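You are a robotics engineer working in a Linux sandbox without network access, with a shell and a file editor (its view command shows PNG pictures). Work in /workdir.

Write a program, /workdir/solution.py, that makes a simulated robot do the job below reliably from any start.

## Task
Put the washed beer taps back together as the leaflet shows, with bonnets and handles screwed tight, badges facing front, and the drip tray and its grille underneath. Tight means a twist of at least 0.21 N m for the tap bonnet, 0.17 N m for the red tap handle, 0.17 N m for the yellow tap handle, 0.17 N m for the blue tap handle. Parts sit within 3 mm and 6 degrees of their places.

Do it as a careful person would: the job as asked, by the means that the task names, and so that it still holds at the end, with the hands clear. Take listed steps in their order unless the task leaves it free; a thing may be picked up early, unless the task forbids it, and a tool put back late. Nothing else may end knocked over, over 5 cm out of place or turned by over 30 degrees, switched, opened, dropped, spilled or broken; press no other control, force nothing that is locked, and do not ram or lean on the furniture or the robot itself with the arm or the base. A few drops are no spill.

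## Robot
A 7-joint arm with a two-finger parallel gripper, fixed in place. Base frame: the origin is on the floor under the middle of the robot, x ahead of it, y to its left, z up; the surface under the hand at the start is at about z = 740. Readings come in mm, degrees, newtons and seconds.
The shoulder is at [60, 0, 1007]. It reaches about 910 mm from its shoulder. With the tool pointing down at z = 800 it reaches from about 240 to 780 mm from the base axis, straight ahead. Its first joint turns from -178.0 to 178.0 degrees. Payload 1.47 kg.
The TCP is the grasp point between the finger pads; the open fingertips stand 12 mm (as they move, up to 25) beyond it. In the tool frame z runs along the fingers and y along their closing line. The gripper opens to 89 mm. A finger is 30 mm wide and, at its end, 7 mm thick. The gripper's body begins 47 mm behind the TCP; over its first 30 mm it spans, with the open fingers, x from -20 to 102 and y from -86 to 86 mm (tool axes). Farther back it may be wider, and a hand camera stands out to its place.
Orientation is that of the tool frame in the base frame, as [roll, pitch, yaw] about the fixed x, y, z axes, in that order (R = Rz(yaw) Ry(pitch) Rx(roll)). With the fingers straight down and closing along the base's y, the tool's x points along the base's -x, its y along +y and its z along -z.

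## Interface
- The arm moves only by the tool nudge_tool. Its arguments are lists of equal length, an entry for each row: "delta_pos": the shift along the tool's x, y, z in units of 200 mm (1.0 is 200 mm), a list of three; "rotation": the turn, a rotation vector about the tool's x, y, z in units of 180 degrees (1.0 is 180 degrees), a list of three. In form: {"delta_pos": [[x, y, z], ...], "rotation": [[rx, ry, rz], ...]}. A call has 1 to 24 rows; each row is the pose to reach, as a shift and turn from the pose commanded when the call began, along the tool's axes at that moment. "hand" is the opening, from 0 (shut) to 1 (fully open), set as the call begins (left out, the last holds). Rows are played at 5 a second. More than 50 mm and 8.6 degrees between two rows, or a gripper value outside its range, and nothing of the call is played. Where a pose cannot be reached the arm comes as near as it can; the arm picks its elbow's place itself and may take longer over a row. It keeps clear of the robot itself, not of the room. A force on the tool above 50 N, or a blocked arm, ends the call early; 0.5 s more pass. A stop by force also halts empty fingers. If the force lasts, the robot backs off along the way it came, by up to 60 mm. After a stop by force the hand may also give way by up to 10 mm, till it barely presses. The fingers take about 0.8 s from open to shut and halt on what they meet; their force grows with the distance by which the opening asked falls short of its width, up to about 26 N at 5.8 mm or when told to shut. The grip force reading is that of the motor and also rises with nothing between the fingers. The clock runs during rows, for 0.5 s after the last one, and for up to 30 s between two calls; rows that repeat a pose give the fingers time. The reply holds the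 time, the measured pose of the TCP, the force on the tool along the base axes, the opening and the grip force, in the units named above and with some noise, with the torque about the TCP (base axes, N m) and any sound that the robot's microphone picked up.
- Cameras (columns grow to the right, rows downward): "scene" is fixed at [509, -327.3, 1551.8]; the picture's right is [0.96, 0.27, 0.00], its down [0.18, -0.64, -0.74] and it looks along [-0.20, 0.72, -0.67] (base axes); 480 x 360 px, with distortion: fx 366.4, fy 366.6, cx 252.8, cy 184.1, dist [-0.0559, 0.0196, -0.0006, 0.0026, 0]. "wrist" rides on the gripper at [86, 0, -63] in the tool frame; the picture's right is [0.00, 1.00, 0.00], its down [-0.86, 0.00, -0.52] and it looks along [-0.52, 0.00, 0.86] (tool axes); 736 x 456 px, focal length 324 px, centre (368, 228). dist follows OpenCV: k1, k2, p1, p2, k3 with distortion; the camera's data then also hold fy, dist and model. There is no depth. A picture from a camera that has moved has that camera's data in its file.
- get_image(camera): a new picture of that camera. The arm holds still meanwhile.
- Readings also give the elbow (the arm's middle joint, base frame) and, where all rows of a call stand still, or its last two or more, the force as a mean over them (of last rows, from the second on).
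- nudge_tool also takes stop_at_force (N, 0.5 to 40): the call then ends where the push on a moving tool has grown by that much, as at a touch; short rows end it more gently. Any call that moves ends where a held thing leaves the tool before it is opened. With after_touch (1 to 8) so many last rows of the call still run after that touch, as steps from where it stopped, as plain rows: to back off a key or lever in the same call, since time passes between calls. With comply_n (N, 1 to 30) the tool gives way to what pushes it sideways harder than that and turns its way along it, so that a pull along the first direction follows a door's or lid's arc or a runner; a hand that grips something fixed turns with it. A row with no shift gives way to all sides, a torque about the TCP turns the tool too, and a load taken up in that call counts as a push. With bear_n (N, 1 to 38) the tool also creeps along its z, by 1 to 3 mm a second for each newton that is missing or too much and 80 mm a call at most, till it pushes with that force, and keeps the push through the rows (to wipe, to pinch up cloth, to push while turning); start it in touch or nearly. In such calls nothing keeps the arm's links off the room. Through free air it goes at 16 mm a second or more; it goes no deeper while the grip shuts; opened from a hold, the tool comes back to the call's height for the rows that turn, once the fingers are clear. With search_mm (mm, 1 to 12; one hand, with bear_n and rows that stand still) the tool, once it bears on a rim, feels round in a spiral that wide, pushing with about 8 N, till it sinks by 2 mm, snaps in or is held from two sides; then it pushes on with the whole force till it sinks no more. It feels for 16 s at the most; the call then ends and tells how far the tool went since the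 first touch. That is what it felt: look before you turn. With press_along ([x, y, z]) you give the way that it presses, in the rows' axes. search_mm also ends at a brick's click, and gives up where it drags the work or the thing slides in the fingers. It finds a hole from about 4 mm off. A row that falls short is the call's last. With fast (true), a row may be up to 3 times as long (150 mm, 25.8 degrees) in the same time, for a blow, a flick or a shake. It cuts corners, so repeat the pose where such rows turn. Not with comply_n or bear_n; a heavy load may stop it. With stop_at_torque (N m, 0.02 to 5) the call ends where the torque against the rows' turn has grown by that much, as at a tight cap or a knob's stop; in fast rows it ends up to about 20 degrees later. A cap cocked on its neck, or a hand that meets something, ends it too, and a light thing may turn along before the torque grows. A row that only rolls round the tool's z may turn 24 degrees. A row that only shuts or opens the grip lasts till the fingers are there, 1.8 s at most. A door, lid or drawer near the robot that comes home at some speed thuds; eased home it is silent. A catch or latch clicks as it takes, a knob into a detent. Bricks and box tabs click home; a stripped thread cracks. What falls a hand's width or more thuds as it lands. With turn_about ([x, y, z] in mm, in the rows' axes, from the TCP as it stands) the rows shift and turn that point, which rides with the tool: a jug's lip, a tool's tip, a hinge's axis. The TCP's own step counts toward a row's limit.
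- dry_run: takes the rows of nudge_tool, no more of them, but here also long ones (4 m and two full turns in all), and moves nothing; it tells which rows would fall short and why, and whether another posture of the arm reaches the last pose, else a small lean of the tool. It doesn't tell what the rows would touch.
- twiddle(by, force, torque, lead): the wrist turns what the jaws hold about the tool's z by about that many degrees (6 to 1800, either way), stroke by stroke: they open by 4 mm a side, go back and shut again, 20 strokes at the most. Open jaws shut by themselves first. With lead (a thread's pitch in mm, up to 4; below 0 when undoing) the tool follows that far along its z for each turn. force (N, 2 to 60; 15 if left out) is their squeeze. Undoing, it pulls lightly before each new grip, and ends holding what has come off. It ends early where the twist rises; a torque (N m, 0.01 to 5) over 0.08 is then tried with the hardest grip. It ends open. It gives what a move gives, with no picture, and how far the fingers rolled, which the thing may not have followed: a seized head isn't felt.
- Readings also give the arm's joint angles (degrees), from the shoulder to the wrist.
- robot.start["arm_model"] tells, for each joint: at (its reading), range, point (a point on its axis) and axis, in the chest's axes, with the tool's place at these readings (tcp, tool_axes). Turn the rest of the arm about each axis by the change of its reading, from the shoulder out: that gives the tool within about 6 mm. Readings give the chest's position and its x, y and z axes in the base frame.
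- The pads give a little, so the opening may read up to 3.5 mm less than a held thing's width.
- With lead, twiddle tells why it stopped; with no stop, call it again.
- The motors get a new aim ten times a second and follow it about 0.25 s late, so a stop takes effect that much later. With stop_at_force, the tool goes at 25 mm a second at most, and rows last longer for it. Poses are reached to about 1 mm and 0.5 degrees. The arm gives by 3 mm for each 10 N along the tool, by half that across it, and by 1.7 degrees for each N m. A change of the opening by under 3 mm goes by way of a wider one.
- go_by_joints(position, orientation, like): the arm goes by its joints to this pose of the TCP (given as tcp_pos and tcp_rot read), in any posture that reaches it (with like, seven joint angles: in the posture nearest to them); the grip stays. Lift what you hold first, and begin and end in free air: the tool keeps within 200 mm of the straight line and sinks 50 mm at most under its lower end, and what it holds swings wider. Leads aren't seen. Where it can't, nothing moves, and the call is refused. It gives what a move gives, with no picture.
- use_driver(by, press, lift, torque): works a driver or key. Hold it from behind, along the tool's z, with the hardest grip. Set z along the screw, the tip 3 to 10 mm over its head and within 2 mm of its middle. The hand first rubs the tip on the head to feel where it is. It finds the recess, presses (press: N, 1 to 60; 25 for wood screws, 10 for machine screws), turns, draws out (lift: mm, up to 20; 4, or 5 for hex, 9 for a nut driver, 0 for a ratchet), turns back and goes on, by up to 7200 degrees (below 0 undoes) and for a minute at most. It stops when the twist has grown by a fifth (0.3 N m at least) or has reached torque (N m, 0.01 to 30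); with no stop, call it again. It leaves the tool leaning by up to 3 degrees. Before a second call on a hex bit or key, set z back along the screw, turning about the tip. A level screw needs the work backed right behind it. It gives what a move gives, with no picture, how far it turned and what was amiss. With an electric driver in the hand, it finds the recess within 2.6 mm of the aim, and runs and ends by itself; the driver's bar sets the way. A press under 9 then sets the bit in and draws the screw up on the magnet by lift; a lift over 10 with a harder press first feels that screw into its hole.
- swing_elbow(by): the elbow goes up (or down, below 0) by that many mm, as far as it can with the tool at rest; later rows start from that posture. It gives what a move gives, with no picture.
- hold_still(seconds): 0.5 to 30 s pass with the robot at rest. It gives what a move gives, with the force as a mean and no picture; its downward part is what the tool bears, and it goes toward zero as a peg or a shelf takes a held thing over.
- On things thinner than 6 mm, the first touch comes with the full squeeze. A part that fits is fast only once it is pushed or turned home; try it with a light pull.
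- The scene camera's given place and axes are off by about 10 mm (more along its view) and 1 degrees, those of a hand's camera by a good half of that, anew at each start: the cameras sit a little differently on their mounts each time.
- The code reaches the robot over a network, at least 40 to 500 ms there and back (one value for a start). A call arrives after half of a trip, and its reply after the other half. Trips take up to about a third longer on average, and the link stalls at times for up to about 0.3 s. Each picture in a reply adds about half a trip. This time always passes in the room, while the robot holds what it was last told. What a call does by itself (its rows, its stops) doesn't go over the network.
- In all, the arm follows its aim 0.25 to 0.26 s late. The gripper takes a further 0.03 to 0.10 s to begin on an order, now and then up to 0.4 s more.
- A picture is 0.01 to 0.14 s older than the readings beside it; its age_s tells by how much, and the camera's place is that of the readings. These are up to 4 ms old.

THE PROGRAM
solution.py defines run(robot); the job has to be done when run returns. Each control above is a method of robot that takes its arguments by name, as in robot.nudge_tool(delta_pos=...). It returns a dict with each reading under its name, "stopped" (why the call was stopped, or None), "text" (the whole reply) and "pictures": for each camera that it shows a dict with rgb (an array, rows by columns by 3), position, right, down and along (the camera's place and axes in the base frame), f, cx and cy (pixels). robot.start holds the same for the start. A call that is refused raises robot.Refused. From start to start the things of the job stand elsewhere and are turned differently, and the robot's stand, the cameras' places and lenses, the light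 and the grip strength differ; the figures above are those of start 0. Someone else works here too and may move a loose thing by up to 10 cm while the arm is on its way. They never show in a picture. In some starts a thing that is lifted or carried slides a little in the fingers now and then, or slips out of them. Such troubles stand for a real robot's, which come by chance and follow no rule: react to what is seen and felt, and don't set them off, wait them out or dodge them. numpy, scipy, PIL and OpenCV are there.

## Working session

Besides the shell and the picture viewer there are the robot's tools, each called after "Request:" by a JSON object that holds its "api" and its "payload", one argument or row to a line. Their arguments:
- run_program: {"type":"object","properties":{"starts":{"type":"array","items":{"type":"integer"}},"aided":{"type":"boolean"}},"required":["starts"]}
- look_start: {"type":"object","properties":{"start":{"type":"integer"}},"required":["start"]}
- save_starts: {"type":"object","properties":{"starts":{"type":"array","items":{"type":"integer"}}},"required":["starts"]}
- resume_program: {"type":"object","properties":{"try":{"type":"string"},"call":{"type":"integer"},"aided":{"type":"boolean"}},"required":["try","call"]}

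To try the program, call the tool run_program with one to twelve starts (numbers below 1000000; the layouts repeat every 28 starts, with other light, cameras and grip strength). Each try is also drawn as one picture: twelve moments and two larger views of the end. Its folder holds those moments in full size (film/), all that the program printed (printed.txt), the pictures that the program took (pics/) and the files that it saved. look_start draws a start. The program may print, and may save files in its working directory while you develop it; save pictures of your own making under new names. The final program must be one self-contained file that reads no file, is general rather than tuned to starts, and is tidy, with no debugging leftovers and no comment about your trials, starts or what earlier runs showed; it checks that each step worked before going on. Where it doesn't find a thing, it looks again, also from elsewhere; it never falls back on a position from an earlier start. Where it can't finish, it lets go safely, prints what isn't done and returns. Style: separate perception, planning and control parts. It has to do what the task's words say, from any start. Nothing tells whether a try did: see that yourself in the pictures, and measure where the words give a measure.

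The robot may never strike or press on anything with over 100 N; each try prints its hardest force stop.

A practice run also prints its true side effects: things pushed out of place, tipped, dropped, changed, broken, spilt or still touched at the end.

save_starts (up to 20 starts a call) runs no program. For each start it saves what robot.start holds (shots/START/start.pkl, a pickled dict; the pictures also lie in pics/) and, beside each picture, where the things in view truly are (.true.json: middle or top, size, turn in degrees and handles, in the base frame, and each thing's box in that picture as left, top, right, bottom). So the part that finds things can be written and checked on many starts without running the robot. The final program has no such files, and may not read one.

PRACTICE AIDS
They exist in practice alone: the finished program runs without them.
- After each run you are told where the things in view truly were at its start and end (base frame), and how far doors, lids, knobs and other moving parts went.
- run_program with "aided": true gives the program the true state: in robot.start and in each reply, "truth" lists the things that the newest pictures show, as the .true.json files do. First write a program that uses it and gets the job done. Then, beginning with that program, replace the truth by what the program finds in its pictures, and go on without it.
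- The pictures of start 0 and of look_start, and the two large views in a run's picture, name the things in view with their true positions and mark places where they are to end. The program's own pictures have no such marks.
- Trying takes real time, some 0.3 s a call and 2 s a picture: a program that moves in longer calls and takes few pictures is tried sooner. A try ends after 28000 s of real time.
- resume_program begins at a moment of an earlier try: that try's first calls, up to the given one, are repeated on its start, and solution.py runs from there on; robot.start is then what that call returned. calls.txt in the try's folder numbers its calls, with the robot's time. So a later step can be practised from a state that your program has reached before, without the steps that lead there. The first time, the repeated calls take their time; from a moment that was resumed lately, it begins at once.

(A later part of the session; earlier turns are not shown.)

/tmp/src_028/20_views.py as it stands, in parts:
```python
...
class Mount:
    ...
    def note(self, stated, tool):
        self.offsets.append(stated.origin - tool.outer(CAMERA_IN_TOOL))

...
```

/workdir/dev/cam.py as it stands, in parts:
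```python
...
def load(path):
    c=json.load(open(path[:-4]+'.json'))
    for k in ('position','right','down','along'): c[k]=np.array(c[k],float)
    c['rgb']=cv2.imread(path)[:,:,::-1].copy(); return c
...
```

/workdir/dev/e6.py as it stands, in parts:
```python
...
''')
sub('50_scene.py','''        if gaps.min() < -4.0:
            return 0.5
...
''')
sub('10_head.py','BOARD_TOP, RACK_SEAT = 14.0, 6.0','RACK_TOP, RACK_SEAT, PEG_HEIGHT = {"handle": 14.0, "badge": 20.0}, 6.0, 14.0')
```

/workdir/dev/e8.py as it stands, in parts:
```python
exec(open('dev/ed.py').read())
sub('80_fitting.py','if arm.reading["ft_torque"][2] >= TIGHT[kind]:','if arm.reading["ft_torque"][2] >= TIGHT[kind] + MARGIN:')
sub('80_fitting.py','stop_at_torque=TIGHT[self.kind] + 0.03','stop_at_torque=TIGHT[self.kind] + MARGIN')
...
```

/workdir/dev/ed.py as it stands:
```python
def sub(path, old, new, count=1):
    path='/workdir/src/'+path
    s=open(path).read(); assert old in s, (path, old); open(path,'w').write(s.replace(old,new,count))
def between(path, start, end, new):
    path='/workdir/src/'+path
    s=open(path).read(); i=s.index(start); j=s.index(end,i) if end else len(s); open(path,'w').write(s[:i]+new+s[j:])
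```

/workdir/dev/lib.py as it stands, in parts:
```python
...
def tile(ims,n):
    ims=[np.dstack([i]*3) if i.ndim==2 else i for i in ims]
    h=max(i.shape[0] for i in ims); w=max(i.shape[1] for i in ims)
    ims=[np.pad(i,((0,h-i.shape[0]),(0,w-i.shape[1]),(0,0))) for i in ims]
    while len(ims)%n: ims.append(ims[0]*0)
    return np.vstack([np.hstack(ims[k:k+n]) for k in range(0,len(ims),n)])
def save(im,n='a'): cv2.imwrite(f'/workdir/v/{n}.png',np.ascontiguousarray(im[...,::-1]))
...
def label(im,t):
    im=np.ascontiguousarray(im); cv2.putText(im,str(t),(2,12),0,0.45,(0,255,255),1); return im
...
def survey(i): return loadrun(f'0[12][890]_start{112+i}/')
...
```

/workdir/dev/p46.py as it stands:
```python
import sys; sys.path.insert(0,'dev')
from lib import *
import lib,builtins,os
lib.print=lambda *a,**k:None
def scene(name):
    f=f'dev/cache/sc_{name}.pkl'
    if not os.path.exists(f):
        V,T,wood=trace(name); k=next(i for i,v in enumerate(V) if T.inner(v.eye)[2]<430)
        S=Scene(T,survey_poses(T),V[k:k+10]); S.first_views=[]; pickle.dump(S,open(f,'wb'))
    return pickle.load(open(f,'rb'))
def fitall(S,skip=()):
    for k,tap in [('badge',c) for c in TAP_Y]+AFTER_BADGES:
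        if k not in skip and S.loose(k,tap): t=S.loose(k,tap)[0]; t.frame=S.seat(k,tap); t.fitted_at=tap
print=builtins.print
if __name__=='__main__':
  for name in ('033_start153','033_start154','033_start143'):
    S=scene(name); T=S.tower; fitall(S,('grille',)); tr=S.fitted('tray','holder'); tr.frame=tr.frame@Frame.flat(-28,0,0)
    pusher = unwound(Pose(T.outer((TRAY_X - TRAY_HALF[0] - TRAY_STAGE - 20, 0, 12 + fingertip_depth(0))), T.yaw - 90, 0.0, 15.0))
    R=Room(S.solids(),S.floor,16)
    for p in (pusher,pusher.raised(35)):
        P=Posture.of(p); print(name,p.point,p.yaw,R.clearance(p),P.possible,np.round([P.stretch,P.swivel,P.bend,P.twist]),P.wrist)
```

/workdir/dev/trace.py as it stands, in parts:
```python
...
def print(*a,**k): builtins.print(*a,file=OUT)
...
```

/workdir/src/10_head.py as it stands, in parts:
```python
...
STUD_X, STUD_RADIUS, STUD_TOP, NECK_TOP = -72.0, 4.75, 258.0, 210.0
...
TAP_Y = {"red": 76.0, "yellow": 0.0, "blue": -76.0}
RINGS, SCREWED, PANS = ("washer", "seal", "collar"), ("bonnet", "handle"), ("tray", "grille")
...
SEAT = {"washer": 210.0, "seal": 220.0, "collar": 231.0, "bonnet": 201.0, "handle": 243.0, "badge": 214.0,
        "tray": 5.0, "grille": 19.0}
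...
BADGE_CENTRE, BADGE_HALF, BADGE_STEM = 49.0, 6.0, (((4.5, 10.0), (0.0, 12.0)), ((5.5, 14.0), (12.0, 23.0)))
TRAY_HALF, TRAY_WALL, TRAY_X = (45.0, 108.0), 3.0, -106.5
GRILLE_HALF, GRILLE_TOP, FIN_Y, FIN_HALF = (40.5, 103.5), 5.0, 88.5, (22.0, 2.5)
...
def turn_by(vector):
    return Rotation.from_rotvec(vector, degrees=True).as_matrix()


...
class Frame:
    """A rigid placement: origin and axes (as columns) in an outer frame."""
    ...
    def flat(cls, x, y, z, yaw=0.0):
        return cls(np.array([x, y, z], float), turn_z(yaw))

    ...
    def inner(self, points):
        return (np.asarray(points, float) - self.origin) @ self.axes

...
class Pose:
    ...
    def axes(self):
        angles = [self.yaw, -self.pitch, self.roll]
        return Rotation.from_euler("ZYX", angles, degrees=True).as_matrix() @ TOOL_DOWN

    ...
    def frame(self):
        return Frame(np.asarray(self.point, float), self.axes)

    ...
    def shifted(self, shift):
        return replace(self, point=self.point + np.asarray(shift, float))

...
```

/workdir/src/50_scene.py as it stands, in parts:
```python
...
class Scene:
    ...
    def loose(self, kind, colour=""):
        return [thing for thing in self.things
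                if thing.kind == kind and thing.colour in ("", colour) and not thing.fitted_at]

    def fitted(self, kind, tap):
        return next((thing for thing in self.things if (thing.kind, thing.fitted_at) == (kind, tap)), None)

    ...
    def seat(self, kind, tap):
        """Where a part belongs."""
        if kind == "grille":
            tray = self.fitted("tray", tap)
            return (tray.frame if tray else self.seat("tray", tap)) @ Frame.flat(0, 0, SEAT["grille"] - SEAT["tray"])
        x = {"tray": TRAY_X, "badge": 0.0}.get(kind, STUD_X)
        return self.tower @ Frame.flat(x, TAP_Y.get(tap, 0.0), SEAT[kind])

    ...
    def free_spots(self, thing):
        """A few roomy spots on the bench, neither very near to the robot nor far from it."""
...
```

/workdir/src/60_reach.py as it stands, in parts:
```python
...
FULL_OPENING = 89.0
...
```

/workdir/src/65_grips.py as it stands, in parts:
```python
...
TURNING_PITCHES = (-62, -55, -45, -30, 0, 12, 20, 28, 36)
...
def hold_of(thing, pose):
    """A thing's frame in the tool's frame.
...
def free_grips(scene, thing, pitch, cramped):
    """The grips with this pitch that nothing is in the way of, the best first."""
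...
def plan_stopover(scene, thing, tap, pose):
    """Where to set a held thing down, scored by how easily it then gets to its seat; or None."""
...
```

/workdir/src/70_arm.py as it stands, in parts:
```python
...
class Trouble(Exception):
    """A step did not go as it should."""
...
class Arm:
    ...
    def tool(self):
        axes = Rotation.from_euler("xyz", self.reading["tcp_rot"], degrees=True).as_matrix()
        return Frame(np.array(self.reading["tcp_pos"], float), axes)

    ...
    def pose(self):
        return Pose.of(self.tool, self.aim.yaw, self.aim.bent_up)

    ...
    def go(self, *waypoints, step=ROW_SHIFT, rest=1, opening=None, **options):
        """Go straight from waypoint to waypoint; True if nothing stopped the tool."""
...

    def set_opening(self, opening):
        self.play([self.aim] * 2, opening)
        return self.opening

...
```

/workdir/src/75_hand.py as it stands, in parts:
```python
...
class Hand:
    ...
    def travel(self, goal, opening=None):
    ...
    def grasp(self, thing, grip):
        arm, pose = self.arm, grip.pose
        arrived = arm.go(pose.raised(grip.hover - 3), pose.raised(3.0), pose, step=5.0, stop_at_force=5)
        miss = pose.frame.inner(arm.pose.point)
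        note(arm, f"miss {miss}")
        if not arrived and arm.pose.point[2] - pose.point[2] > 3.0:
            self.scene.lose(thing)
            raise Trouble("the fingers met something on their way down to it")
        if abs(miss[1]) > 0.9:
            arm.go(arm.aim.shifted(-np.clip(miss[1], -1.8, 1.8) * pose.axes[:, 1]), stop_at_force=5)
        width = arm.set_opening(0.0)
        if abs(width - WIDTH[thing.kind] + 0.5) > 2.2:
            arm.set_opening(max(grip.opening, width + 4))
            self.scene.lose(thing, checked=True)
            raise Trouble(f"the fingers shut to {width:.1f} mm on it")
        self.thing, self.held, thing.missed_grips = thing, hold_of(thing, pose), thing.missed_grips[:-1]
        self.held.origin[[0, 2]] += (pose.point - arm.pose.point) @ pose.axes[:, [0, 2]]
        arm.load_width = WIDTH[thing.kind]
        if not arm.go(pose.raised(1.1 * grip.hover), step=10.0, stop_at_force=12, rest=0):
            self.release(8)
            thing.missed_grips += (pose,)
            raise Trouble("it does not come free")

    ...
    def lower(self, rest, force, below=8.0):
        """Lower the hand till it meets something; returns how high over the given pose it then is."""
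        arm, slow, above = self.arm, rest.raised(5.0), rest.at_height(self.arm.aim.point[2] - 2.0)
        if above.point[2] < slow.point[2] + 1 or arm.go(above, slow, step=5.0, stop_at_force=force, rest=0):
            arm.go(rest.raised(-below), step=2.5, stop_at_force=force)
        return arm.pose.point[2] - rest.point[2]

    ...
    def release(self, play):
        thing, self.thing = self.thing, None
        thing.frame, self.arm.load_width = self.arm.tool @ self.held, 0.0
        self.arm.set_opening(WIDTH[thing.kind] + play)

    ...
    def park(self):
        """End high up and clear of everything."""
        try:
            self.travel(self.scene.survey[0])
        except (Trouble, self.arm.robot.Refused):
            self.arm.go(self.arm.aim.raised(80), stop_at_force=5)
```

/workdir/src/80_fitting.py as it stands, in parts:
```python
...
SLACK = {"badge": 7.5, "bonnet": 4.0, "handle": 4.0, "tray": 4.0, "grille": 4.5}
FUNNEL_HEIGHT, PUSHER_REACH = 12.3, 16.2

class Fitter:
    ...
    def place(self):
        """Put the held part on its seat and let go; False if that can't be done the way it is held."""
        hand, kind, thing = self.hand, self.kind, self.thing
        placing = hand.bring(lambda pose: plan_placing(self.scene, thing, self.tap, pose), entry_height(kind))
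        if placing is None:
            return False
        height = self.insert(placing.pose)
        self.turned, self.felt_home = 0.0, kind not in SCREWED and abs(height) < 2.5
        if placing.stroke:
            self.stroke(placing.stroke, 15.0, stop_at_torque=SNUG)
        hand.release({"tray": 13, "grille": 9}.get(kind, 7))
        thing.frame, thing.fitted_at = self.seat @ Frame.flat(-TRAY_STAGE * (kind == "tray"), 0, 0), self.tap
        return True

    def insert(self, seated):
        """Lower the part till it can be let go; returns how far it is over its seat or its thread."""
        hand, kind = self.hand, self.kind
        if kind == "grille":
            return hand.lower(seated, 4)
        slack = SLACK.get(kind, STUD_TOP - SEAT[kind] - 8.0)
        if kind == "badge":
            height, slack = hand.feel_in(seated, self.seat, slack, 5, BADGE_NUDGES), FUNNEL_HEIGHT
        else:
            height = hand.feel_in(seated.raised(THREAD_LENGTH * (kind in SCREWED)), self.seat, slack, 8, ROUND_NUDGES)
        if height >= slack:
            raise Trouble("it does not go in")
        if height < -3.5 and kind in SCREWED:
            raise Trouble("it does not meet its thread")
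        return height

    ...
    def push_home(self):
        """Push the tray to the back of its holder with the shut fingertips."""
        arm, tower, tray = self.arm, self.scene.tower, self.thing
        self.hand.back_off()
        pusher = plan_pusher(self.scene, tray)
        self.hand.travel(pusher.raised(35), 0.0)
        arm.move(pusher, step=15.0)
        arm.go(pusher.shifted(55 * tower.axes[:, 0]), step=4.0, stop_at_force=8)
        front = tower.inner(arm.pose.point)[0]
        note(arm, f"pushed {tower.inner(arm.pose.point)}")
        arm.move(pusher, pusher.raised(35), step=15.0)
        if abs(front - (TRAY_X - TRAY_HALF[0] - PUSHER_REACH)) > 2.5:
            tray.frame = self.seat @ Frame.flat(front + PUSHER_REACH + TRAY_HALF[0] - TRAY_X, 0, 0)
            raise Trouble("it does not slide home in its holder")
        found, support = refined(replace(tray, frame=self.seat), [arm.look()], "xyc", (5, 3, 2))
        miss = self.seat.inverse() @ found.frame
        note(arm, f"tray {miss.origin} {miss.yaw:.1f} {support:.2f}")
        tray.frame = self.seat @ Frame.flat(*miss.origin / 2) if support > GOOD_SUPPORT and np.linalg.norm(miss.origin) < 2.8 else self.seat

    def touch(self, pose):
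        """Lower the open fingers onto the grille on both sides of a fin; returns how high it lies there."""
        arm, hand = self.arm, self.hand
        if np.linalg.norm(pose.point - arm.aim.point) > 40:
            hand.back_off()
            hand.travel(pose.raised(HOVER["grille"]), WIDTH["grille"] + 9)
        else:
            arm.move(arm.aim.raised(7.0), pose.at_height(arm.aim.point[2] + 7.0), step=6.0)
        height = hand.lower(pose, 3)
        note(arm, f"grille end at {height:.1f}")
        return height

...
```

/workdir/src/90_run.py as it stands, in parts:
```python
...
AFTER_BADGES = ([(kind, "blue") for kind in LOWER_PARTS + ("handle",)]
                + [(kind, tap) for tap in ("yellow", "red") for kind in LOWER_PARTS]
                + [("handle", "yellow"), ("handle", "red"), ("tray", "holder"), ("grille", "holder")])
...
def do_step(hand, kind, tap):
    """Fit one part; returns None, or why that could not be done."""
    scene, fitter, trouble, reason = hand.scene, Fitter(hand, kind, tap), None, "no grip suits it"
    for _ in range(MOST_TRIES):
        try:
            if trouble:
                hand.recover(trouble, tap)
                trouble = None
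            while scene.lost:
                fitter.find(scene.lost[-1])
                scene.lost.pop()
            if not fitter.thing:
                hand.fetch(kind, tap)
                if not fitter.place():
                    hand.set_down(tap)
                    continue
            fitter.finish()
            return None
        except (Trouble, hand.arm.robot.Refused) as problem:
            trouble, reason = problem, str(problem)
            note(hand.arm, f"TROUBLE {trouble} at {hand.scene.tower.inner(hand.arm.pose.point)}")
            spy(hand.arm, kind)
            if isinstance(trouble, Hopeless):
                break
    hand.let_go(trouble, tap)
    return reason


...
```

View /workdir/start0/pics/000_wrist.png

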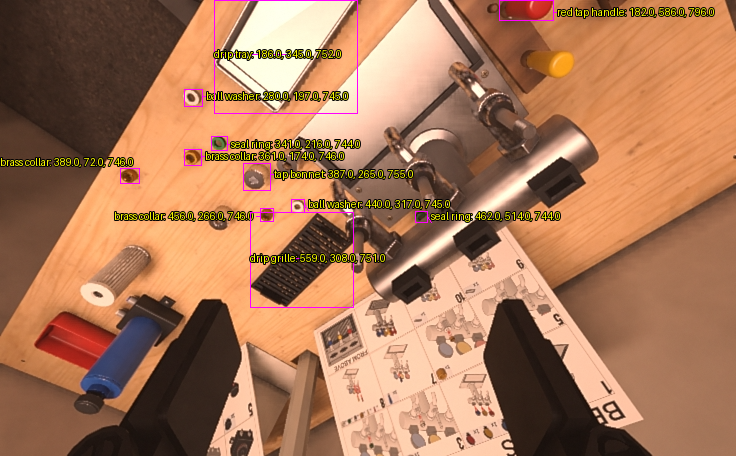

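```bash
cd /workdir; cat > dev/e9.py <<'E'
exec(open('dev/ed.py').read())
sub('10_head.py','(45.0, 108.0), 3.0, -106.5','(45.0, 108.0), 3.0, -106.2')
sub('80_fitting.py','FUNNEL_HEIGHT, PUSHER_REACH = 12.3, 16.2','FUNNEL_HEIGHT, PUSHER_REACH, HOLDER_PLAY = 12.3, 16.5, 2.0')
sub('80_fitting.py','''        if kind == "grille":
            return hand.lower(seated, 4)
''','''        if kind == "grille":
            height, level = hand.lower(seated, 4), self.seat.axes[:, :2]
            self.arm.trim(seated.shifted(-HOLDER_PLAY / 2 * (height < SLACK[kind]) * level[:, 0]), level)
            return height
''')
between('80_fitting.py','''        if abs(front - (TRAY_X''','''    def touch(''','''        short = TRAY_X - TRAY_HALF[0] - PUSHER_REACH - front
        tray.frame = self.seat @ Frame.flat(-short * (abs(short) > 2.0), 0, 0)
        if abs(short) > 2.0:
            raise Trouble("it does not slide home in its holder")

''')
sub('70_arm.py','''    def set_opening(self''','''    def trim(self, goal, axes):
        """Take out, along some axes, the scatter with which a pose was reached; short moves add none."""
        for _ in range(2):
            miss = axes @ ((goal.point - self.tool.origin) @ axes)
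            size = np.linalg.norm(miss)
            if size < 0.8 or not self.go(self.aim.shifted(miss * min(1.8 / size, 1.0)), stop_at_force=5):
                return

    def set_opening(self''')
sub('75_hand.py','''        miss = pose.frame.inner(arm.pose.point)
        note(arm, f"miss {miss}")
''','''        note(arm, f"miss {pose.frame.inner(arm.pose.point)}")
''')
sub('75_hand.py','''        if abs(miss[1]) > 0.9:
            arm.go(arm.aim.shifted(-np.clip(miss[1], -1.8, 1.8) * pose.axes[:, 1]), stop_at_force=5)
''','''        arm.trim(pose, pose.axes[:, 1:2])
''')
sub('75_hand.py','self.travel(self.scene.survey[0])','self.travel(self.scene.survey[0], FULL_OPENING)')
sub('50_scene.py','''        if kind == "grille":
            tray = self.fitted("tray", tap)
            return (tray.frame if tray else self.seat("tray", tap)) @ Frame.flat(0, 0, SEAT["grille"] - SEAT["tray"])
        x = {"tray": TRAY_X, "badge": 0.0}.get(kind, STUD_X)
''','''        x = TRAY_X if kind in PANS else 0.0 if kind == "badge" else STUD_X
''')
sub('90_run.py','''            trouble, reason = problem, str(problem)
''','''            trouble, reason = problem, str(problem)
            print(f"Setback with the {kind} ({tap}): {reason}.")
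''')
sub('80_fitting.py','''        hand.release({"tray": 13''','''        note(self.arm, f"lets go off {(self.arm.pose.point - placing.pose.point) @ self.seat.axes}")
        hand.release({"tray": 13''')
E
python3 dev/e9.py; grep -h "pushed" runs/03[34]_start*/log.txt | sed 's/.*pushed//; s/ F .*//' | tr '\n' ' '; cat src/20_views.py src/30_outline.py
```

```text
 [-168.     0.5   36.3]  [-167.7    0.4   35.8]  [-168.2   -0.1   35.7]  [-167.9   -1.    35.9]  [-167.4   -1.3   36.2]  [-168.3   -0.8   36.8]  [-167.8   -0.1   35.5]  [-168.    -0.2   36.3]  [-167.6    0.6   36.4]  [-167.7    0.4   35.8]  [-168.2    1.    35.3]  [-167.7    1.3   36.1]  [-167.4    0.1   36.6]  [-167.8   -0.2   36.5]  [-167.2   -0.6   36.6]  [-167.3   -0.2   36.4]  [-167.9    0.6   36.2]  [-167.9   -0.1   37.1]  [-168.    -0.2   37. ]  [-167.4    0.4   36.5] # ======================================================================================
# Perception: pictures and the hand camera's calibration
# ======================================================================================

CAMERA_IN_TOOL = np.array([86.0, 0.0, -63.0])


def fingertip_depth(opening):
    """How far the fingertips stand beyond the TCP; the fingers swing on 55 mm links."""
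    return float(np.sqrt(55.0 ** 2 - (opening / 2 - 9.0) ** 2) - 30.0)


class Mount:
    """How the hand camera really sits, as a correction of the place that its pictures state."""

    def __init__(self):
        self.error = np.zeros(6)
        self.offsets = []

    def note(self, stated, tool):
        self.offsets.append(stated.origin - tool.outer(CAMERA_IN_TOOL))

    def correct(self, stated, error=None):
        error = self.error if error is None else error
        origin = stated.outer(error[:3]) - np.median(self.offsets, axis=0)
        return Frame(origin, stated.axes @ turn_by(error[3:]))


class View:
    """A picture of the hand camera, with the tool's pose and opening at that time."""

    def __init__(self, picture, tool, opening, mount):
        self.rgb = np.ascontiguousarray(picture["rgb"], dtype=np.uint8)
        self.smooth = cv2.GaussianBlur(self.rgb.astype(np.float32), (0, 0), 0.6)
        axes = np.array([picture["right"], picture["down"], picture["along"]], float).T
        self.stated = Frame(np.array(picture["position"], float), Rotation.from_matrix(axes).as_matrix())
        self.focal = float(picture["f"])
        self.centre = np.array([picture["cx"], picture["cy"]], float) - 0.5
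        self.tool, self.opening, self.mount = tool, opening, mount
        mount.note(self.stated, tool)
        self.refresh()

    def refresh(self):
        self.camera = self.mount.correct(self.stated)
        self.eye = self.camera.origin
        self.clear = self._clear_of_fingers()

    def project(self, points):
        local = self.camera.inner(points)
        return self.centre + self.focal * local[..., :2] / np.maximum(local[..., 2:], 1e-3)

    def rays(self, pixels, camera=None):
        flat = (np.asarray(pixels, float) - self.centre) / self.focal
        local = np.concatenate([flat, np.ones_like(flat[..., :1])], axis=-1)
        return local @ (camera or self.camera).axes.T

    def on_level(self, pixels, z):
        rays = self.rays(pixels)
        return self.eye + rays * (z - self.eye[2]) / np.minimum(rays[..., 2:], -1e-3)

    def sample(self, image, pixels):
        pixels = np.asarray(pixels, np.float32)
        grid = np.clip(pixels if pixels.ndim == 3 else pixels.reshape(1, -1, 2), -9, 9999)
        values = cv2.remap(image, grid, None, cv2.INTER_LINEAR)
        return values.reshape(pixels.shape[:-1] + image.shape[2:])

    def shows(self, points):
        """Which points lie in the picture and not behind a finger."""
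        return self.sample(self.clear, self.project(points)) == 255

    def _clear_of_fingers(self):
        mask = np.full(self.rgb.shape[:2], 255, np.uint8)
        tip, gap = fingertip_depth(self.opening), self.opening / 2
        blocks = [((-1.5, 10.0), (tip + 2, tip - 20)), ((-1.5, 17.0), (tip - 14, tip - 50)),
                  ((-12.0, 43.0), (tip - 44, -60.0))]
        for side in (-1, 1):
            for across, depth in blocks:
                corners = [(x, side * (gap + y), z) for x in (-18, 18) for y in across for z in depth]
                pixels = self.project(self.tool.outer(corners))
                cv2.fillConvexPoly(mask, cv2.convexHull(np.round(pixels).astype(np.int32)), 0)
        return mask


def calibrate(mount, views):
    """Find the camera's mounting error from features matched between views.

    Returns the number of matches that agree with the result.
    """
    sift = cv2.SIFT_create(nfeatures=2500, contrastThreshold=0.012, enable_precise_upscale=True)
    features = []
    for view in views:
        keys, codes = sift.detectAndCompute(cv2.cvtColor(view.rgb, cv2.COLOR_RGB2GRAY), view.clear)
        features.append((np.array([key.pt for key in keys]), codes))

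    def misfit(error, pairs):
        cameras = [mount.correct(view.stated, error) for view in views]
        distances = []
        for i, j, pixels_i, pixels_j in pairs:
            ray_i, ray_j = views[i].rays(pixels_i, cameras[i]), views[j].rays(pixels_j, cameras[j])
            base = cameras[j].origin - cameras[i].origin
            line_i, line_j = np.cross(base, ray_j), np.cross(ray_i, base)
            norm = np.hypot(np.linalg.norm(line_i @ cameras[i].axes[:, :2], axis=1),
                            np.linalg.norm(line_j @ cameras[j].axes[:, :2], axis=1))
            distances.append(views[i].focal * np.sum(ray_i * line_i, axis=1) / np.maximum(norm, 1e-9))
        return np.concatenate(distances)

    pairs = []
    for i, (pixels_i, codes_i) in enumerate(features):
        for j, (pixels_j, codes_j) in enumerate(features[:i]):
            if min(len(pixels_i), len(pixels_j)) < 10 or np.linalg.norm(views[i].eye - views[j].eye) < 30:
                continue
            found = [a for a, b in cv2.BFMatcher().knnMatch(codes_i, codes_j, k=2)
                     if a.distance < 0.78 * b.distance]
            a, b = pixels_i[[m.queryIdx for m in found]], pixels_j[[m.trainIdx for m in found]]
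            near = np.abs(misfit(mount.error, [(i, j, a, b)])) < 18 if found else []
            if np.sum(near) >= 8:
                pairs.append((i, j, a[near], b[near]))
    if not pairs:
        return 0
    for scale in (5.0, 1.5, 0.4):
        mount.error = least_squares(misfit, mount.error, args=(pairs,), loss="cauchy", f_scale=scale).x
    for view in views:
        view.refresh()
    return int(np.sum(np.abs(misfit(mount.error, pairs)) < 0.8))


class Plan:
    """A level grid of points, for looking at a picture as if from straight above."""

    def __init__(self, frame, x_range, y_range, step):
        self.frame, self.step = frame, step
        self.corner = np.array([x_range[0], y_range[0]], float)
        x, y = np.meshgrid(np.arange(*x_range, step), np.arange(*y_range, step))
        self.local = np.stack([x, y, np.zeros_like(x)], axis=-1)

    def points(self, height):
        return self.frame.outer(self.local + height * UP)

    def draw(self, view, image, height):
        """The image on the grid at this height, and which cells it covers."""
        pixels = view.project(self.points(height))
        return view.sample(image, pixels), view.sample(view.clear, pixels) == 255

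    def point(self, column, row, height=0.0):
        return self.frame.outer([*(self.corner + self.step * np.array([column, row])), height])

    def cell(self, point):
        return np.round((self.frame.inner(point)[:2] - self.corner) / self.step).astype(int)


def wood_colour(view, plan, share):
    """The colour of the warmest share of what a view shows of a plan, or None if that is little."""
    rgb, seen = plan.draw(view, view.rgb, 0.0)
    colours = rgb[seen].astype(float)
    if len(colours) < 60:
        return None
    warmth = np.minimum(colours[:, 0], 2 * colours[:, 1] - colours[:, 0] / 2) - colours[:, 2]
    return np.median(colours[warmth >= np.quantile(warmth, 1 - share)], axis=0)


def against_wood(rgb, wood):
    """Lightness, redness and blueness on a log scale, all zero for the bench's wood."""
    logs = np.log((rgb.astype(np.float32) + 8) / (wood.astype(np.float32) + 8))
    red, green, blue = np.moveaxis(logs, -1, 0)
    return np.stack([logs.mean(axis=-1), red - green, blue - green], axis=-1)


def oddness(tones):
    """Above 1 for what is neither the bench's wood nor a shadow on it."""
    return np.linalg.norm(tones / np.float32([0.6, 0.12, 0.18]), axis=-1)


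def ramp(value, low, high):
    return np.clip((value - low) / (high - low), 0.0, 1.0).astype(np.float32)


# ======================================================================================
# Perception: fitting known outlines to pictures
# ======================================================================================
# An outline is an array of rows (point, tangent) in a thing's own frame. A shape is a function
# that gives the outline that is seen from an eye, whose place is given in that frame too.

NO_OUTLINE = np.empty((0, 6))


def line(start, end, spacing=3.0):
    start, end = np.array(start, float), np.array(end, float)
    count = max(2, int(np.linalg.norm(end - start) / spacing))
    shares = (np.arange(count)[:, None] + 0.5) / count
    return np.hstack([start + shares * (end - start), np.tile(unit(end - start), (count, 1))])


def arc(centre, radius, middle=0.0, half=180.0, spacing=1.5, plane=(0, 1)):
    count = max(3, int(2 * np.radians(half) * radius / spacing))
    angles = np.radians(middle + half * (2 * (np.arange(count) + 0.5) / count - 1))[:, None]
    u, v = np.eye(3)[list(plane)]
    return np.hstack([np.array(centre, float) + radius * (np.cos(angles) * u + np.sin(angles) * v),
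                      np.cos(angles) * v - np.sin(angles) * u])


def facing_angle(away, radius):
    """Half of the angle of an upright cylinder's side that faces an eye, so far away from its axis."""
    return np.degrees(np.arccos(np.clip(radius / max(np.hypot(*away[:2]), 1e-6), -1.0, 1.0)))


def flanks(eye, foot, top, radii, spacing=1.5):
    """The two sides of an upright cylinder or cone; none if it is seen from an end."""
    foot, top = np.array(foot, float), np.array(top, float)
    away = eye - foot
    spread = facing_angle(away, radii[0] + (radii[1] - radii[0]) * away[2] / (top - foot)[2])
    ways = [heading(bearing(away) + side * spread) for side in (-1, 1) if 5 < spread < 175]
    return np.vstack([NO_OUTLINE] + [line(foot + radii[0] * way, top + radii[1] * way, spacing) for way in ways])


def rounded_rim(eye, centre, radius, rounding, spread, far):
    """The far or near part of a level, rounded edge, as it stands against the background."""
    half = (180 - spread if far else spread) - 4.0
    if half < 5:
        return NO_OUTLINE
    rim = arc(centre, radius - rounding, bearing(eye - centre) + 180 * far, half, spacing=1.0)
    normals = unit(np.cross(eye - rim[:, :3], rim[:, 3:]))
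    outward = np.sign(np.sum(normals * (rim[:, :3] - centre), axis=1, keepdims=True))
    return np.hstack([rim[:, :3] + rounding * outward * normals, rim[:, 3:]])


def box_outline(eye, low, high, spacing=2.0, foot=False):
    """The silhouette of a box, with or without the edges on which it stands."""
    bounds = np.array([low, high], float)
    facing = np.array([eye < bounds[0], eye > bounds[1]])
    edges = []
    for along, a, b in ((0, 1, 2), (1, 0, 2), (2, 0, 1)):
        for i, j in ((0, 0), (0, 1), (1, 0), (1, 1)):
            if facing[i, a] != facing[j, b] and (foot or b != 2 or j == 1):
                ends = bounds.copy()
                ends[:, a], ends[:, b] = bounds[i, a], bounds[j, b]
                edges.append(line(ends[0], ends[1], spacing))
    return np.vstack(edges)


def rectangle(half_x, half_y, z, corner=0.0, spacing=3.0):
    return np.vstack([line((s * half_x, corner - half_y, z), (s * half_x, half_y - corner, z), spacing)
                      for s in (-1, 1)]
                     + [line((corner - half_x, s * half_y, z), (half_x - corner, s * half_y, z), spacing)
                        for s in (-1, 1)])


def nearest_edges(view, points, tangents, reach):
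    """For each outline point: the clearest edge across it, the way across, and its contrast."""
    pixels = view.project(points)
    along = unit(view.project(points + 0.5 * tangents) - pixels + 1e-9)
    across = along[:, ::-1] * [-1, 1]
    steps = np.arange(-reach - 1.0, reach + 1.01, 0.5)
    grid = pixels[:, None] + steps[:, None] * across[:, None]
    profile = sum(view.sample(view.smooth, grid + shift * along[:, None]) for shift in (-1, 0, 1)) / 3
    slope = np.linalg.norm(profile[:, 2:] - profile[:, :-2], axis=-1)
    before, here, after = slope[:, :-2], slope[:, 1:-1], slope[:, 2:]
    steps = steps[2:-2]
    rating = np.where((here >= before) & (here > after), np.sqrt(here), 0) * np.exp(-(steps / reach) ** 2)
    best = np.arange(len(pixels)), rating.argmax(axis=1)
    bend = np.minimum(before[best] - 2 * here[best] + after[best], -1e-6)
    offset = steps[best[1]] + np.clip(0.25 * (before[best] - after[best]) / bend, -0.5, 0.5)
    return pixels + offset[:, None] * across, across, np.where(rating[best] > 0, here[best], 0.0)


def fit_shape(views, frame, shape, free, reaches=(6, 4, 2.5, 2), pivot=None):
    """Move a frame till its shape lies on the pictures' edges.

    free names the ways it may move: along the x, y and z of the pivot (or of the frame itself),
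    and turns a, b, c about these axes. Returns the frame and the share of the outline in view
    that is backed by an edge.
    """
    chosen = ["xyzabc".index(way) for way in free]
    lever, support = frame.inverse() @ (pivot or frame), 0.0

    def moved(values):
        step = np.zeros(6)
        step[chosen] = values
        return frame @ lever @ Frame(step[:3], turn_by(step[3:])) @ lever.inverse()

    def misfit(values):
        trial = moved(values)
        gaps = [weight * np.sum((view.project(trial.outer(points)) - edges) * across, axis=1)
                for view, points, edges, across, weight in matches]
        return np.concatenate(gaps + [0.05 * values])

    for reach in reaches:
        matches = []
        for view in views:
            outline = shape(frame.inner(view.eye))
            outline = outline[view.shows(frame.outer(outline[:, :3]))] if len(outline) else outline
            if len(outline) >= 8:
                edges, across, contrast = nearest_edges(
                    view, frame.outer(outline[:, :3]), outline[:, 3:] @ frame.axes.T, reach)
                matches.append((view, outline[:, :3], edges, across, ramp(contrast, 3.0, 12.0)))
        if not matches:
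            return frame, 0.0
        result = least_squares(misfit, np.zeros(len(chosen)), loss="cauchy", f_scale=reach / 5)
        frame = moved(result.x)
        weights = np.concatenate([match[-1] for match in matches])
        support = float(np.mean((weights > 0.3) & (np.abs(result.fun[:len(weights)]) < 0.8 * weights)))
    return frame, support


def backing(view, frame, shape):
    """From 0 to 1, how well a shape lies on the edges of a picture that is taken from close by."""
    outline = shape(frame.inner(view.eye))
    outline = outline[view.shows(frame.outer(outline[:, :3]))]
    if len(outline) < 8:
        return 0.0
    points = frame.outer(outline[:, :3])
    edges, _, contrast = nearest_edges(view, points, outline[:, 3:] @ frame.axes.T, 4.0)
    return float(np.mean(ramp(contrast, 2.0, 14.0) * np.exp(-np.sum((edges - view.project(points)) ** 2, axis=1) / 4)))


def edge_field(view, plan, height):
    """A picture's edges on a plan, as doubled angles: which side is the lighter doesn't count."""
    image, seen = plan.draw(view, np.log(view.rgb.astype(np.float32) + 8), height)
    image = cv2.GaussianBlur(image, (0, 0), 0.8 / plan.step)
    dx, dy = (cv2.Sobel(image, -1, *order, scale=0.125 / plan.step) for order in ((1, 0), (0, 1)))
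    power = np.sum(dx * dx + dy * dy, axis=-1)
    weight = seen * ramp(np.sqrt(power), 0.02, 0.08) / (power + 1e-9)
    return np.sum(dx * dx - dy * dy, axis=-1) * weight, np.sum(2 * dx * dy, axis=-1) * weight


def edge_votes(field, plan, outline, yaw=0.0):
    """How well a level outline, turned by yaw, lies on a field's edges at each cell (up to 1)."""
    points, tangents = (outline.reshape(-1, 2, 3) @ turn_z(yaw).T).transpose(1, 0, 2)
    size = int(np.abs(points).max() / plan.step) + 3
    cells = points[:, :2] / plan.step + size
    doubled = 2 * np.arctan2(tangents[:, 1], tangents[:, 0])
    spread = np.maximum(1 - np.abs(cells[:, :, None] - np.arange(2 * size + 1)), 0)
    kernels = [(spread[:, 1].T * part(doubled)) @ spread[:, 0] / -len(cells) for part in (np.cos, np.sin)]
    return sum(cv2.filter2D(layer, -1, kernel, borderType=cv2.BORDER_CONSTANT)
               for layer, kernel in zip(field, kernels))


def best_views(scores, count):
    """The mean of each cell's best scores, so that views in which it is hidden don't count."""
    return np.sort(scores, axis=0)[-count:].mean(axis=0)


def peaks(plan, score, least, gap, height=0.0):
    """The points and scores of a map's peaks, the best first."""
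    score, found = score.astype(np.float32), []
    while score.max() >= least:
        _, top, _, cell = cv2.minMaxLoc(score)
        found.append((plan.point(*cell, height), top))
        cv2.circle(score, cell, int(gap / plan.step), -1.0, -1)
    return found


def match_patches(plan, layers, seen, patches, yaws):
    """The best level placement of a template made of rectangles, and how well it fits.

    A patch is (layer, weight, rectangles); the score sums the weighted means of the layers over
    the rectangles (x0, x1, y0, y1). Cells that are not seen count as undecided.
    """
    span = max(np.hypot(x, y) for _, _, boxes in patches for box in boxes for x in box[:2] for y in box[2:])
    size = int(span / plan.step) + 2
    grid = np.stack(np.meshgrid(*[np.arange(-size, size + 1) * plan.step] * 2), axis=-1)
    layers = [np.where(seen, layer - 0.5, 0).astype(np.float32) for layer in layers]
    best = (-np.inf, None)
    for yaw in yaws:
        x, y = np.moveaxis(grid @ turn_z(yaw)[:2, :2], -1, 0)
        kernels = np.zeros((len(layers),) + x.shape, np.float32)
        for layer, weight, boxes in patches:
            cover = sum(ramp(np.minimum(np.minimum(x - x0, x1 - x), np.minimum(y - y0, y1 - y)),
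                             -plan.step / 2, plan.step / 2) for x0, x1, y0, y1 in boxes)
            kernels[layer] += weight * cover / cover.sum()
        score = sum(cv2.filter2D(layer, -1, kernel, borderType=cv2.BORDER_CONSTANT)
                    for layer, kernel in zip(layers, kernels))
        _, top, _, (column, row) = cv2.minMaxLoc(score)
        if top > best[0]:
            best = (top, Frame(plan.point(column, row), plan.frame.axes @ turn_z(yaw)))
    return best[1], best[0] / (0.5 * sum(abs(weight) for _, weight, _ in patches))
```

View /workdir/runs/035_start1012/film.png

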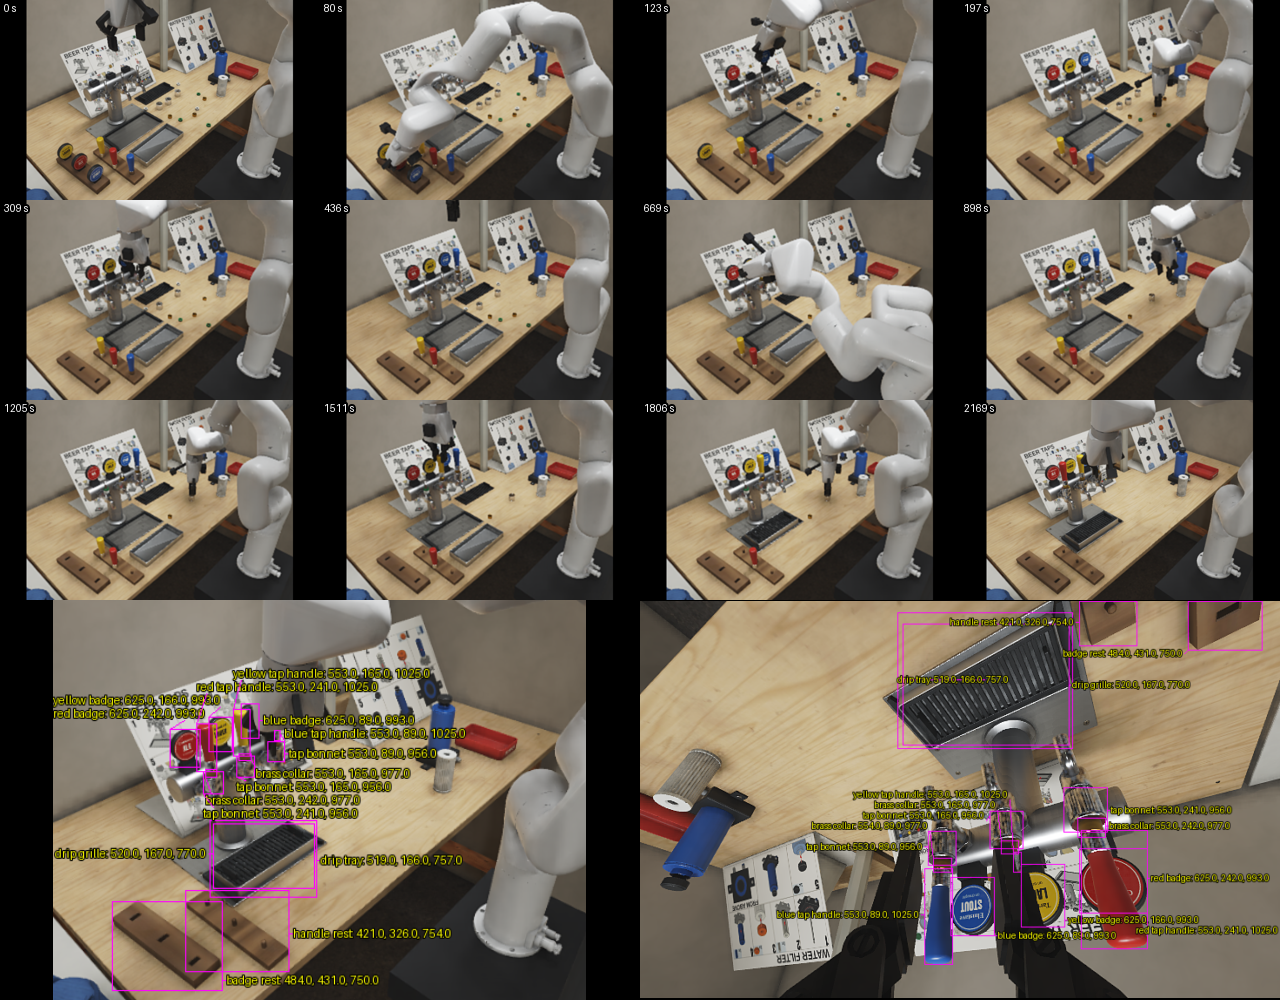

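```bash
cd /workdir; ls runs/035_start1012/pics/*.png | wc -l; ls runs/035_start1012/pics | head -4; python3 -c "
import json,glob
for f in sorted(glob.glob('runs/035_start1012/pics/*wrist.json'))[:2]: print(json.load(open(f)))
"; cat > dev/p57.py <<'E'
import sys,glob,json; sys.path.insert(0,'dev')
from lib import *
run=sys.argv[1]; a,b,st=map(int,sys.argv[2:5])
fs=sorted(glob.glob(f'runs/{run}/pics/*wrist.png'))
ims=[]
for f in fs[a:b:st]:
    j=json.load(open(f[:-3]+'json'))
    ims.append(label(cv2.resize(cv2.imread(f)[...,::-1],None,fx=0.42,fy=0.42,interpolation=cv2.INTER_AREA),f"{fs.index(f)} {f.split('/')[-1][:4]} {np.round(j['position']).astype(int)}"))
save(tile(ims,5))
E
python3 dev/p57.py 035_start1012 46 86 1
```

```text
131
000_scene.json
000_scene.png
000_wrist.json
000_wrist.png
{'position': [307.1, 255.0, 1251.3], 'right': [0.0, 1.0, -0.0009], 'down': [0.8565, 0.0005, 0.5161], 'along': [0.5161, -0.0008, -0.8565], 'f': 324.0, 'cx': 368.0, 'cy': 228.0, 'age_s': 0.034}
{'position': [297.3, 144.8, 1234.2], 'right': [0.3377, 0.9413, 0.0004], 'down': [0.8059, -0.2894, 0.5165], 'along': [0.4862, -0.1741, -0.8563], 'f': 324.0, 'cx': 368.0, 'cy': 228.0, 'age_s': 0.046}
```

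View /workdir/v/a.png

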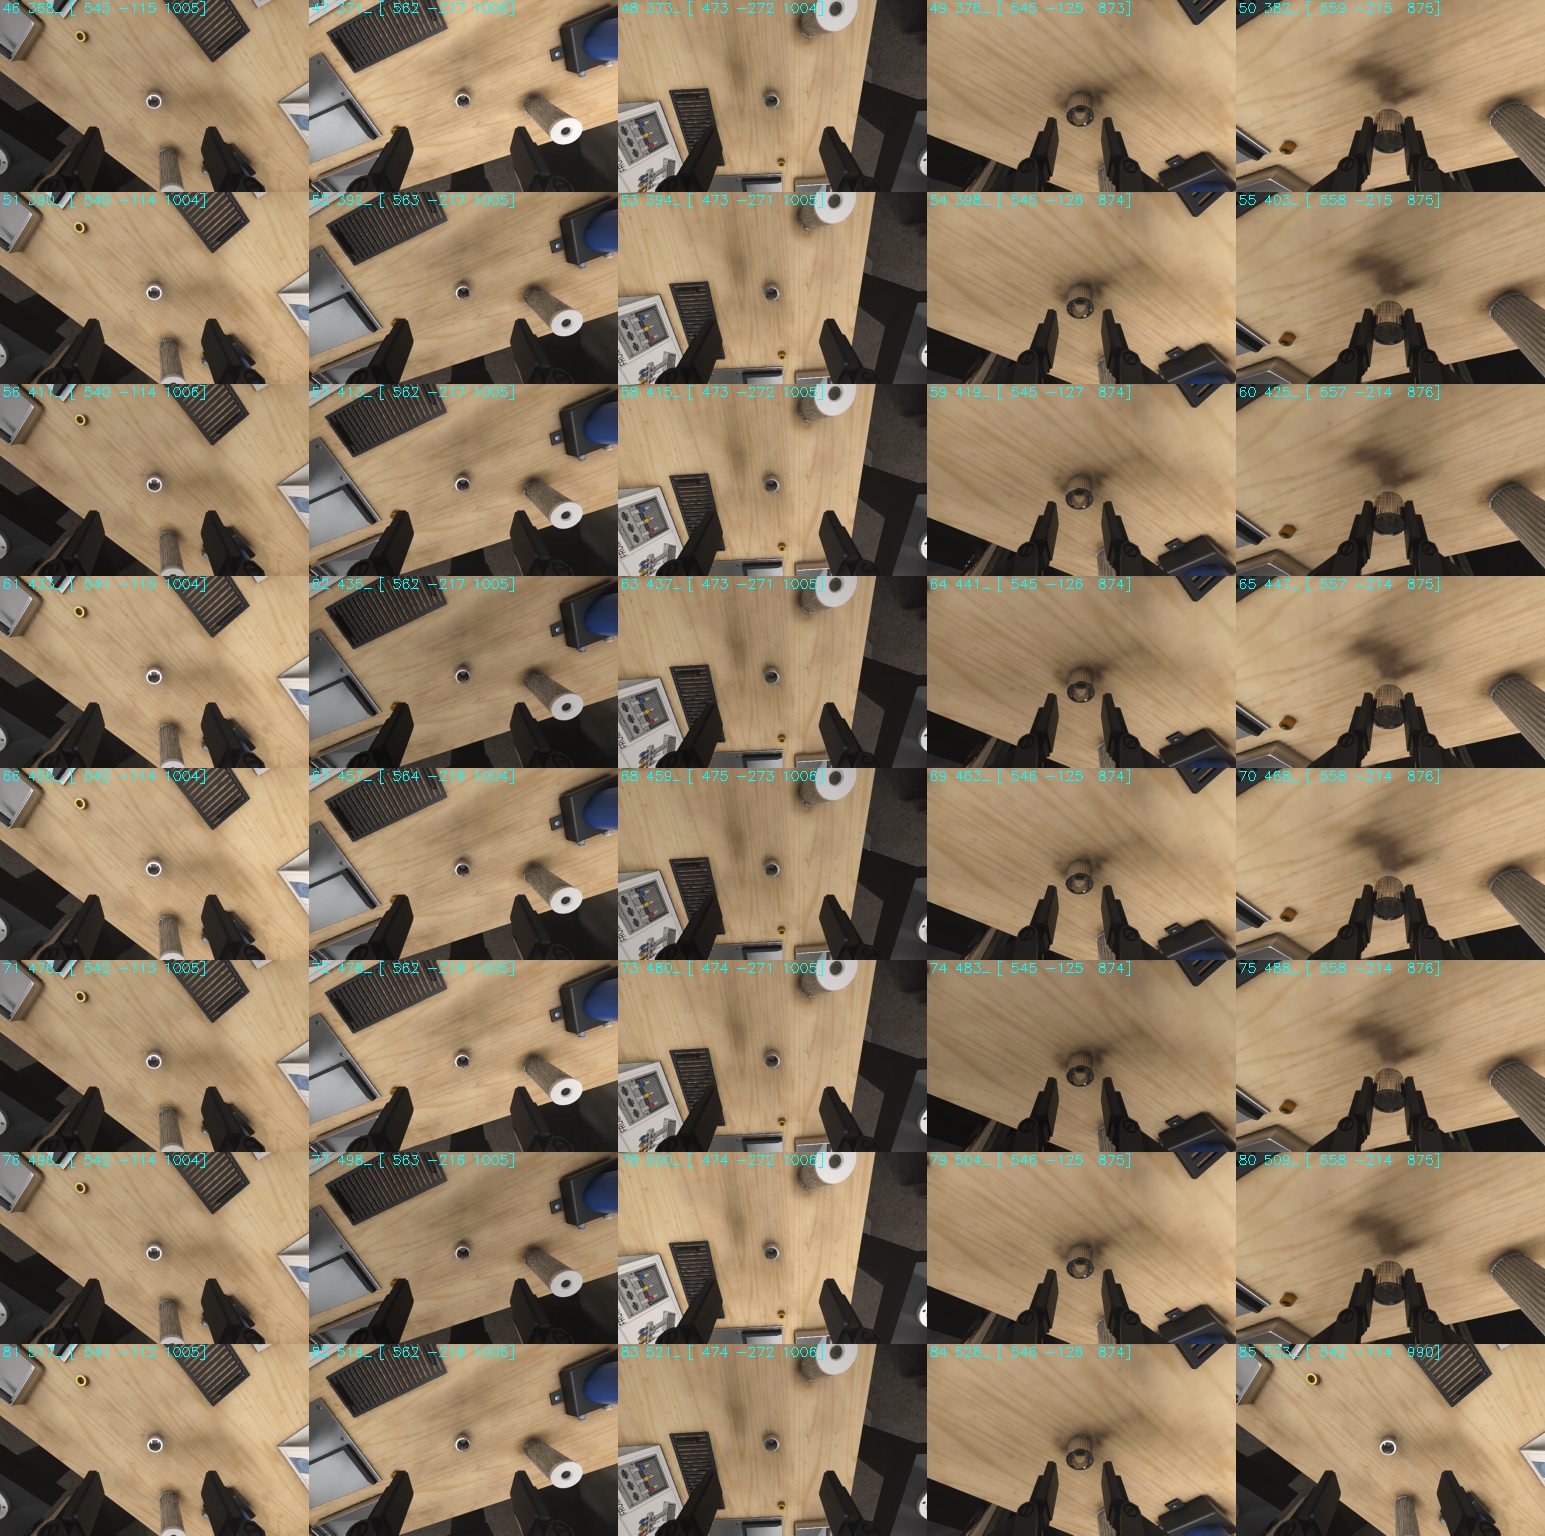

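```bash
cd /workdir; cat > dev/p58.py <<'E'
import sys; sys.path.insert(0,'dev')
from p46 import *
S=scene('032_start4'); T=S.tower
for kind,tap in [('badge',c) for c in TAP_Y]+AFTER_BADGES[:11]:
    t=S.loose(kind,tap)[0]; t.frame=S.seat(kind,tap); t.fitted_at=tap
b=S.loose('bonnet')[0]
b.frame=Frame(np.array([490,-180,S.floor+30.]),turn_by([180,0,0]))
print('spots',[T.inner(s)[:2] for s in S.free_spots(b)])
for cramped in (False,):
  for pitch in TURNING_PITCHES:
    gs=free_grips(S,b,pitch,cramped)
    t=time.time()
    so=gs and plan_stopover(S,b,'red',gs[0].pose)
    print(pitch,len(gs),gs and round(gs[0].cost,1),so and (round(so.score,1),round(so.pose.pitch),(so.pose.frame@hold_of(b,gs[0].pose)).axes[:,2]),round(time.time()-t,1))
E
python3 dev/p58.py; python3 dev/p57.py 035_start1012 95 125 1
```

```text
spots [array([-145., -345.]), array([-205., -300.]), array([-115., -270.])]
-62 2 8.3 (-50.0, -28, array([ 0.45,  0.33, -0.83])) 10.2
-55 4 7.4 (-50.0, -35, array([ 0.27,  0.2 , -0.94])) 9.9
-45 13 5.7 (-50.0, -45, array([ 0., -0., -1.])) 10.0
-30 14 3.8 (-50.0, -60, array([-0.4 , -0.3 , -0.87])) 8.8
0 31 0.0 (-50.0, 0, array([-0.,  0., -1.])) 9.7
12 30 1.5 (-50.0, -12, array([ 0.33,  0.24, -0.91])) 8.8
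20 27 2.4 (-50.0, -20, array([ 0.51,  0.38, -0.77])) 10.6
28 22 3.4 (-50.0, -28, array([-0.66, -0.5 , -0.56])) 8.1
36 21 4.4 (np.float64(-3.1), -36, array([-0.73, -0.6 , -0.31])) 6.1
```

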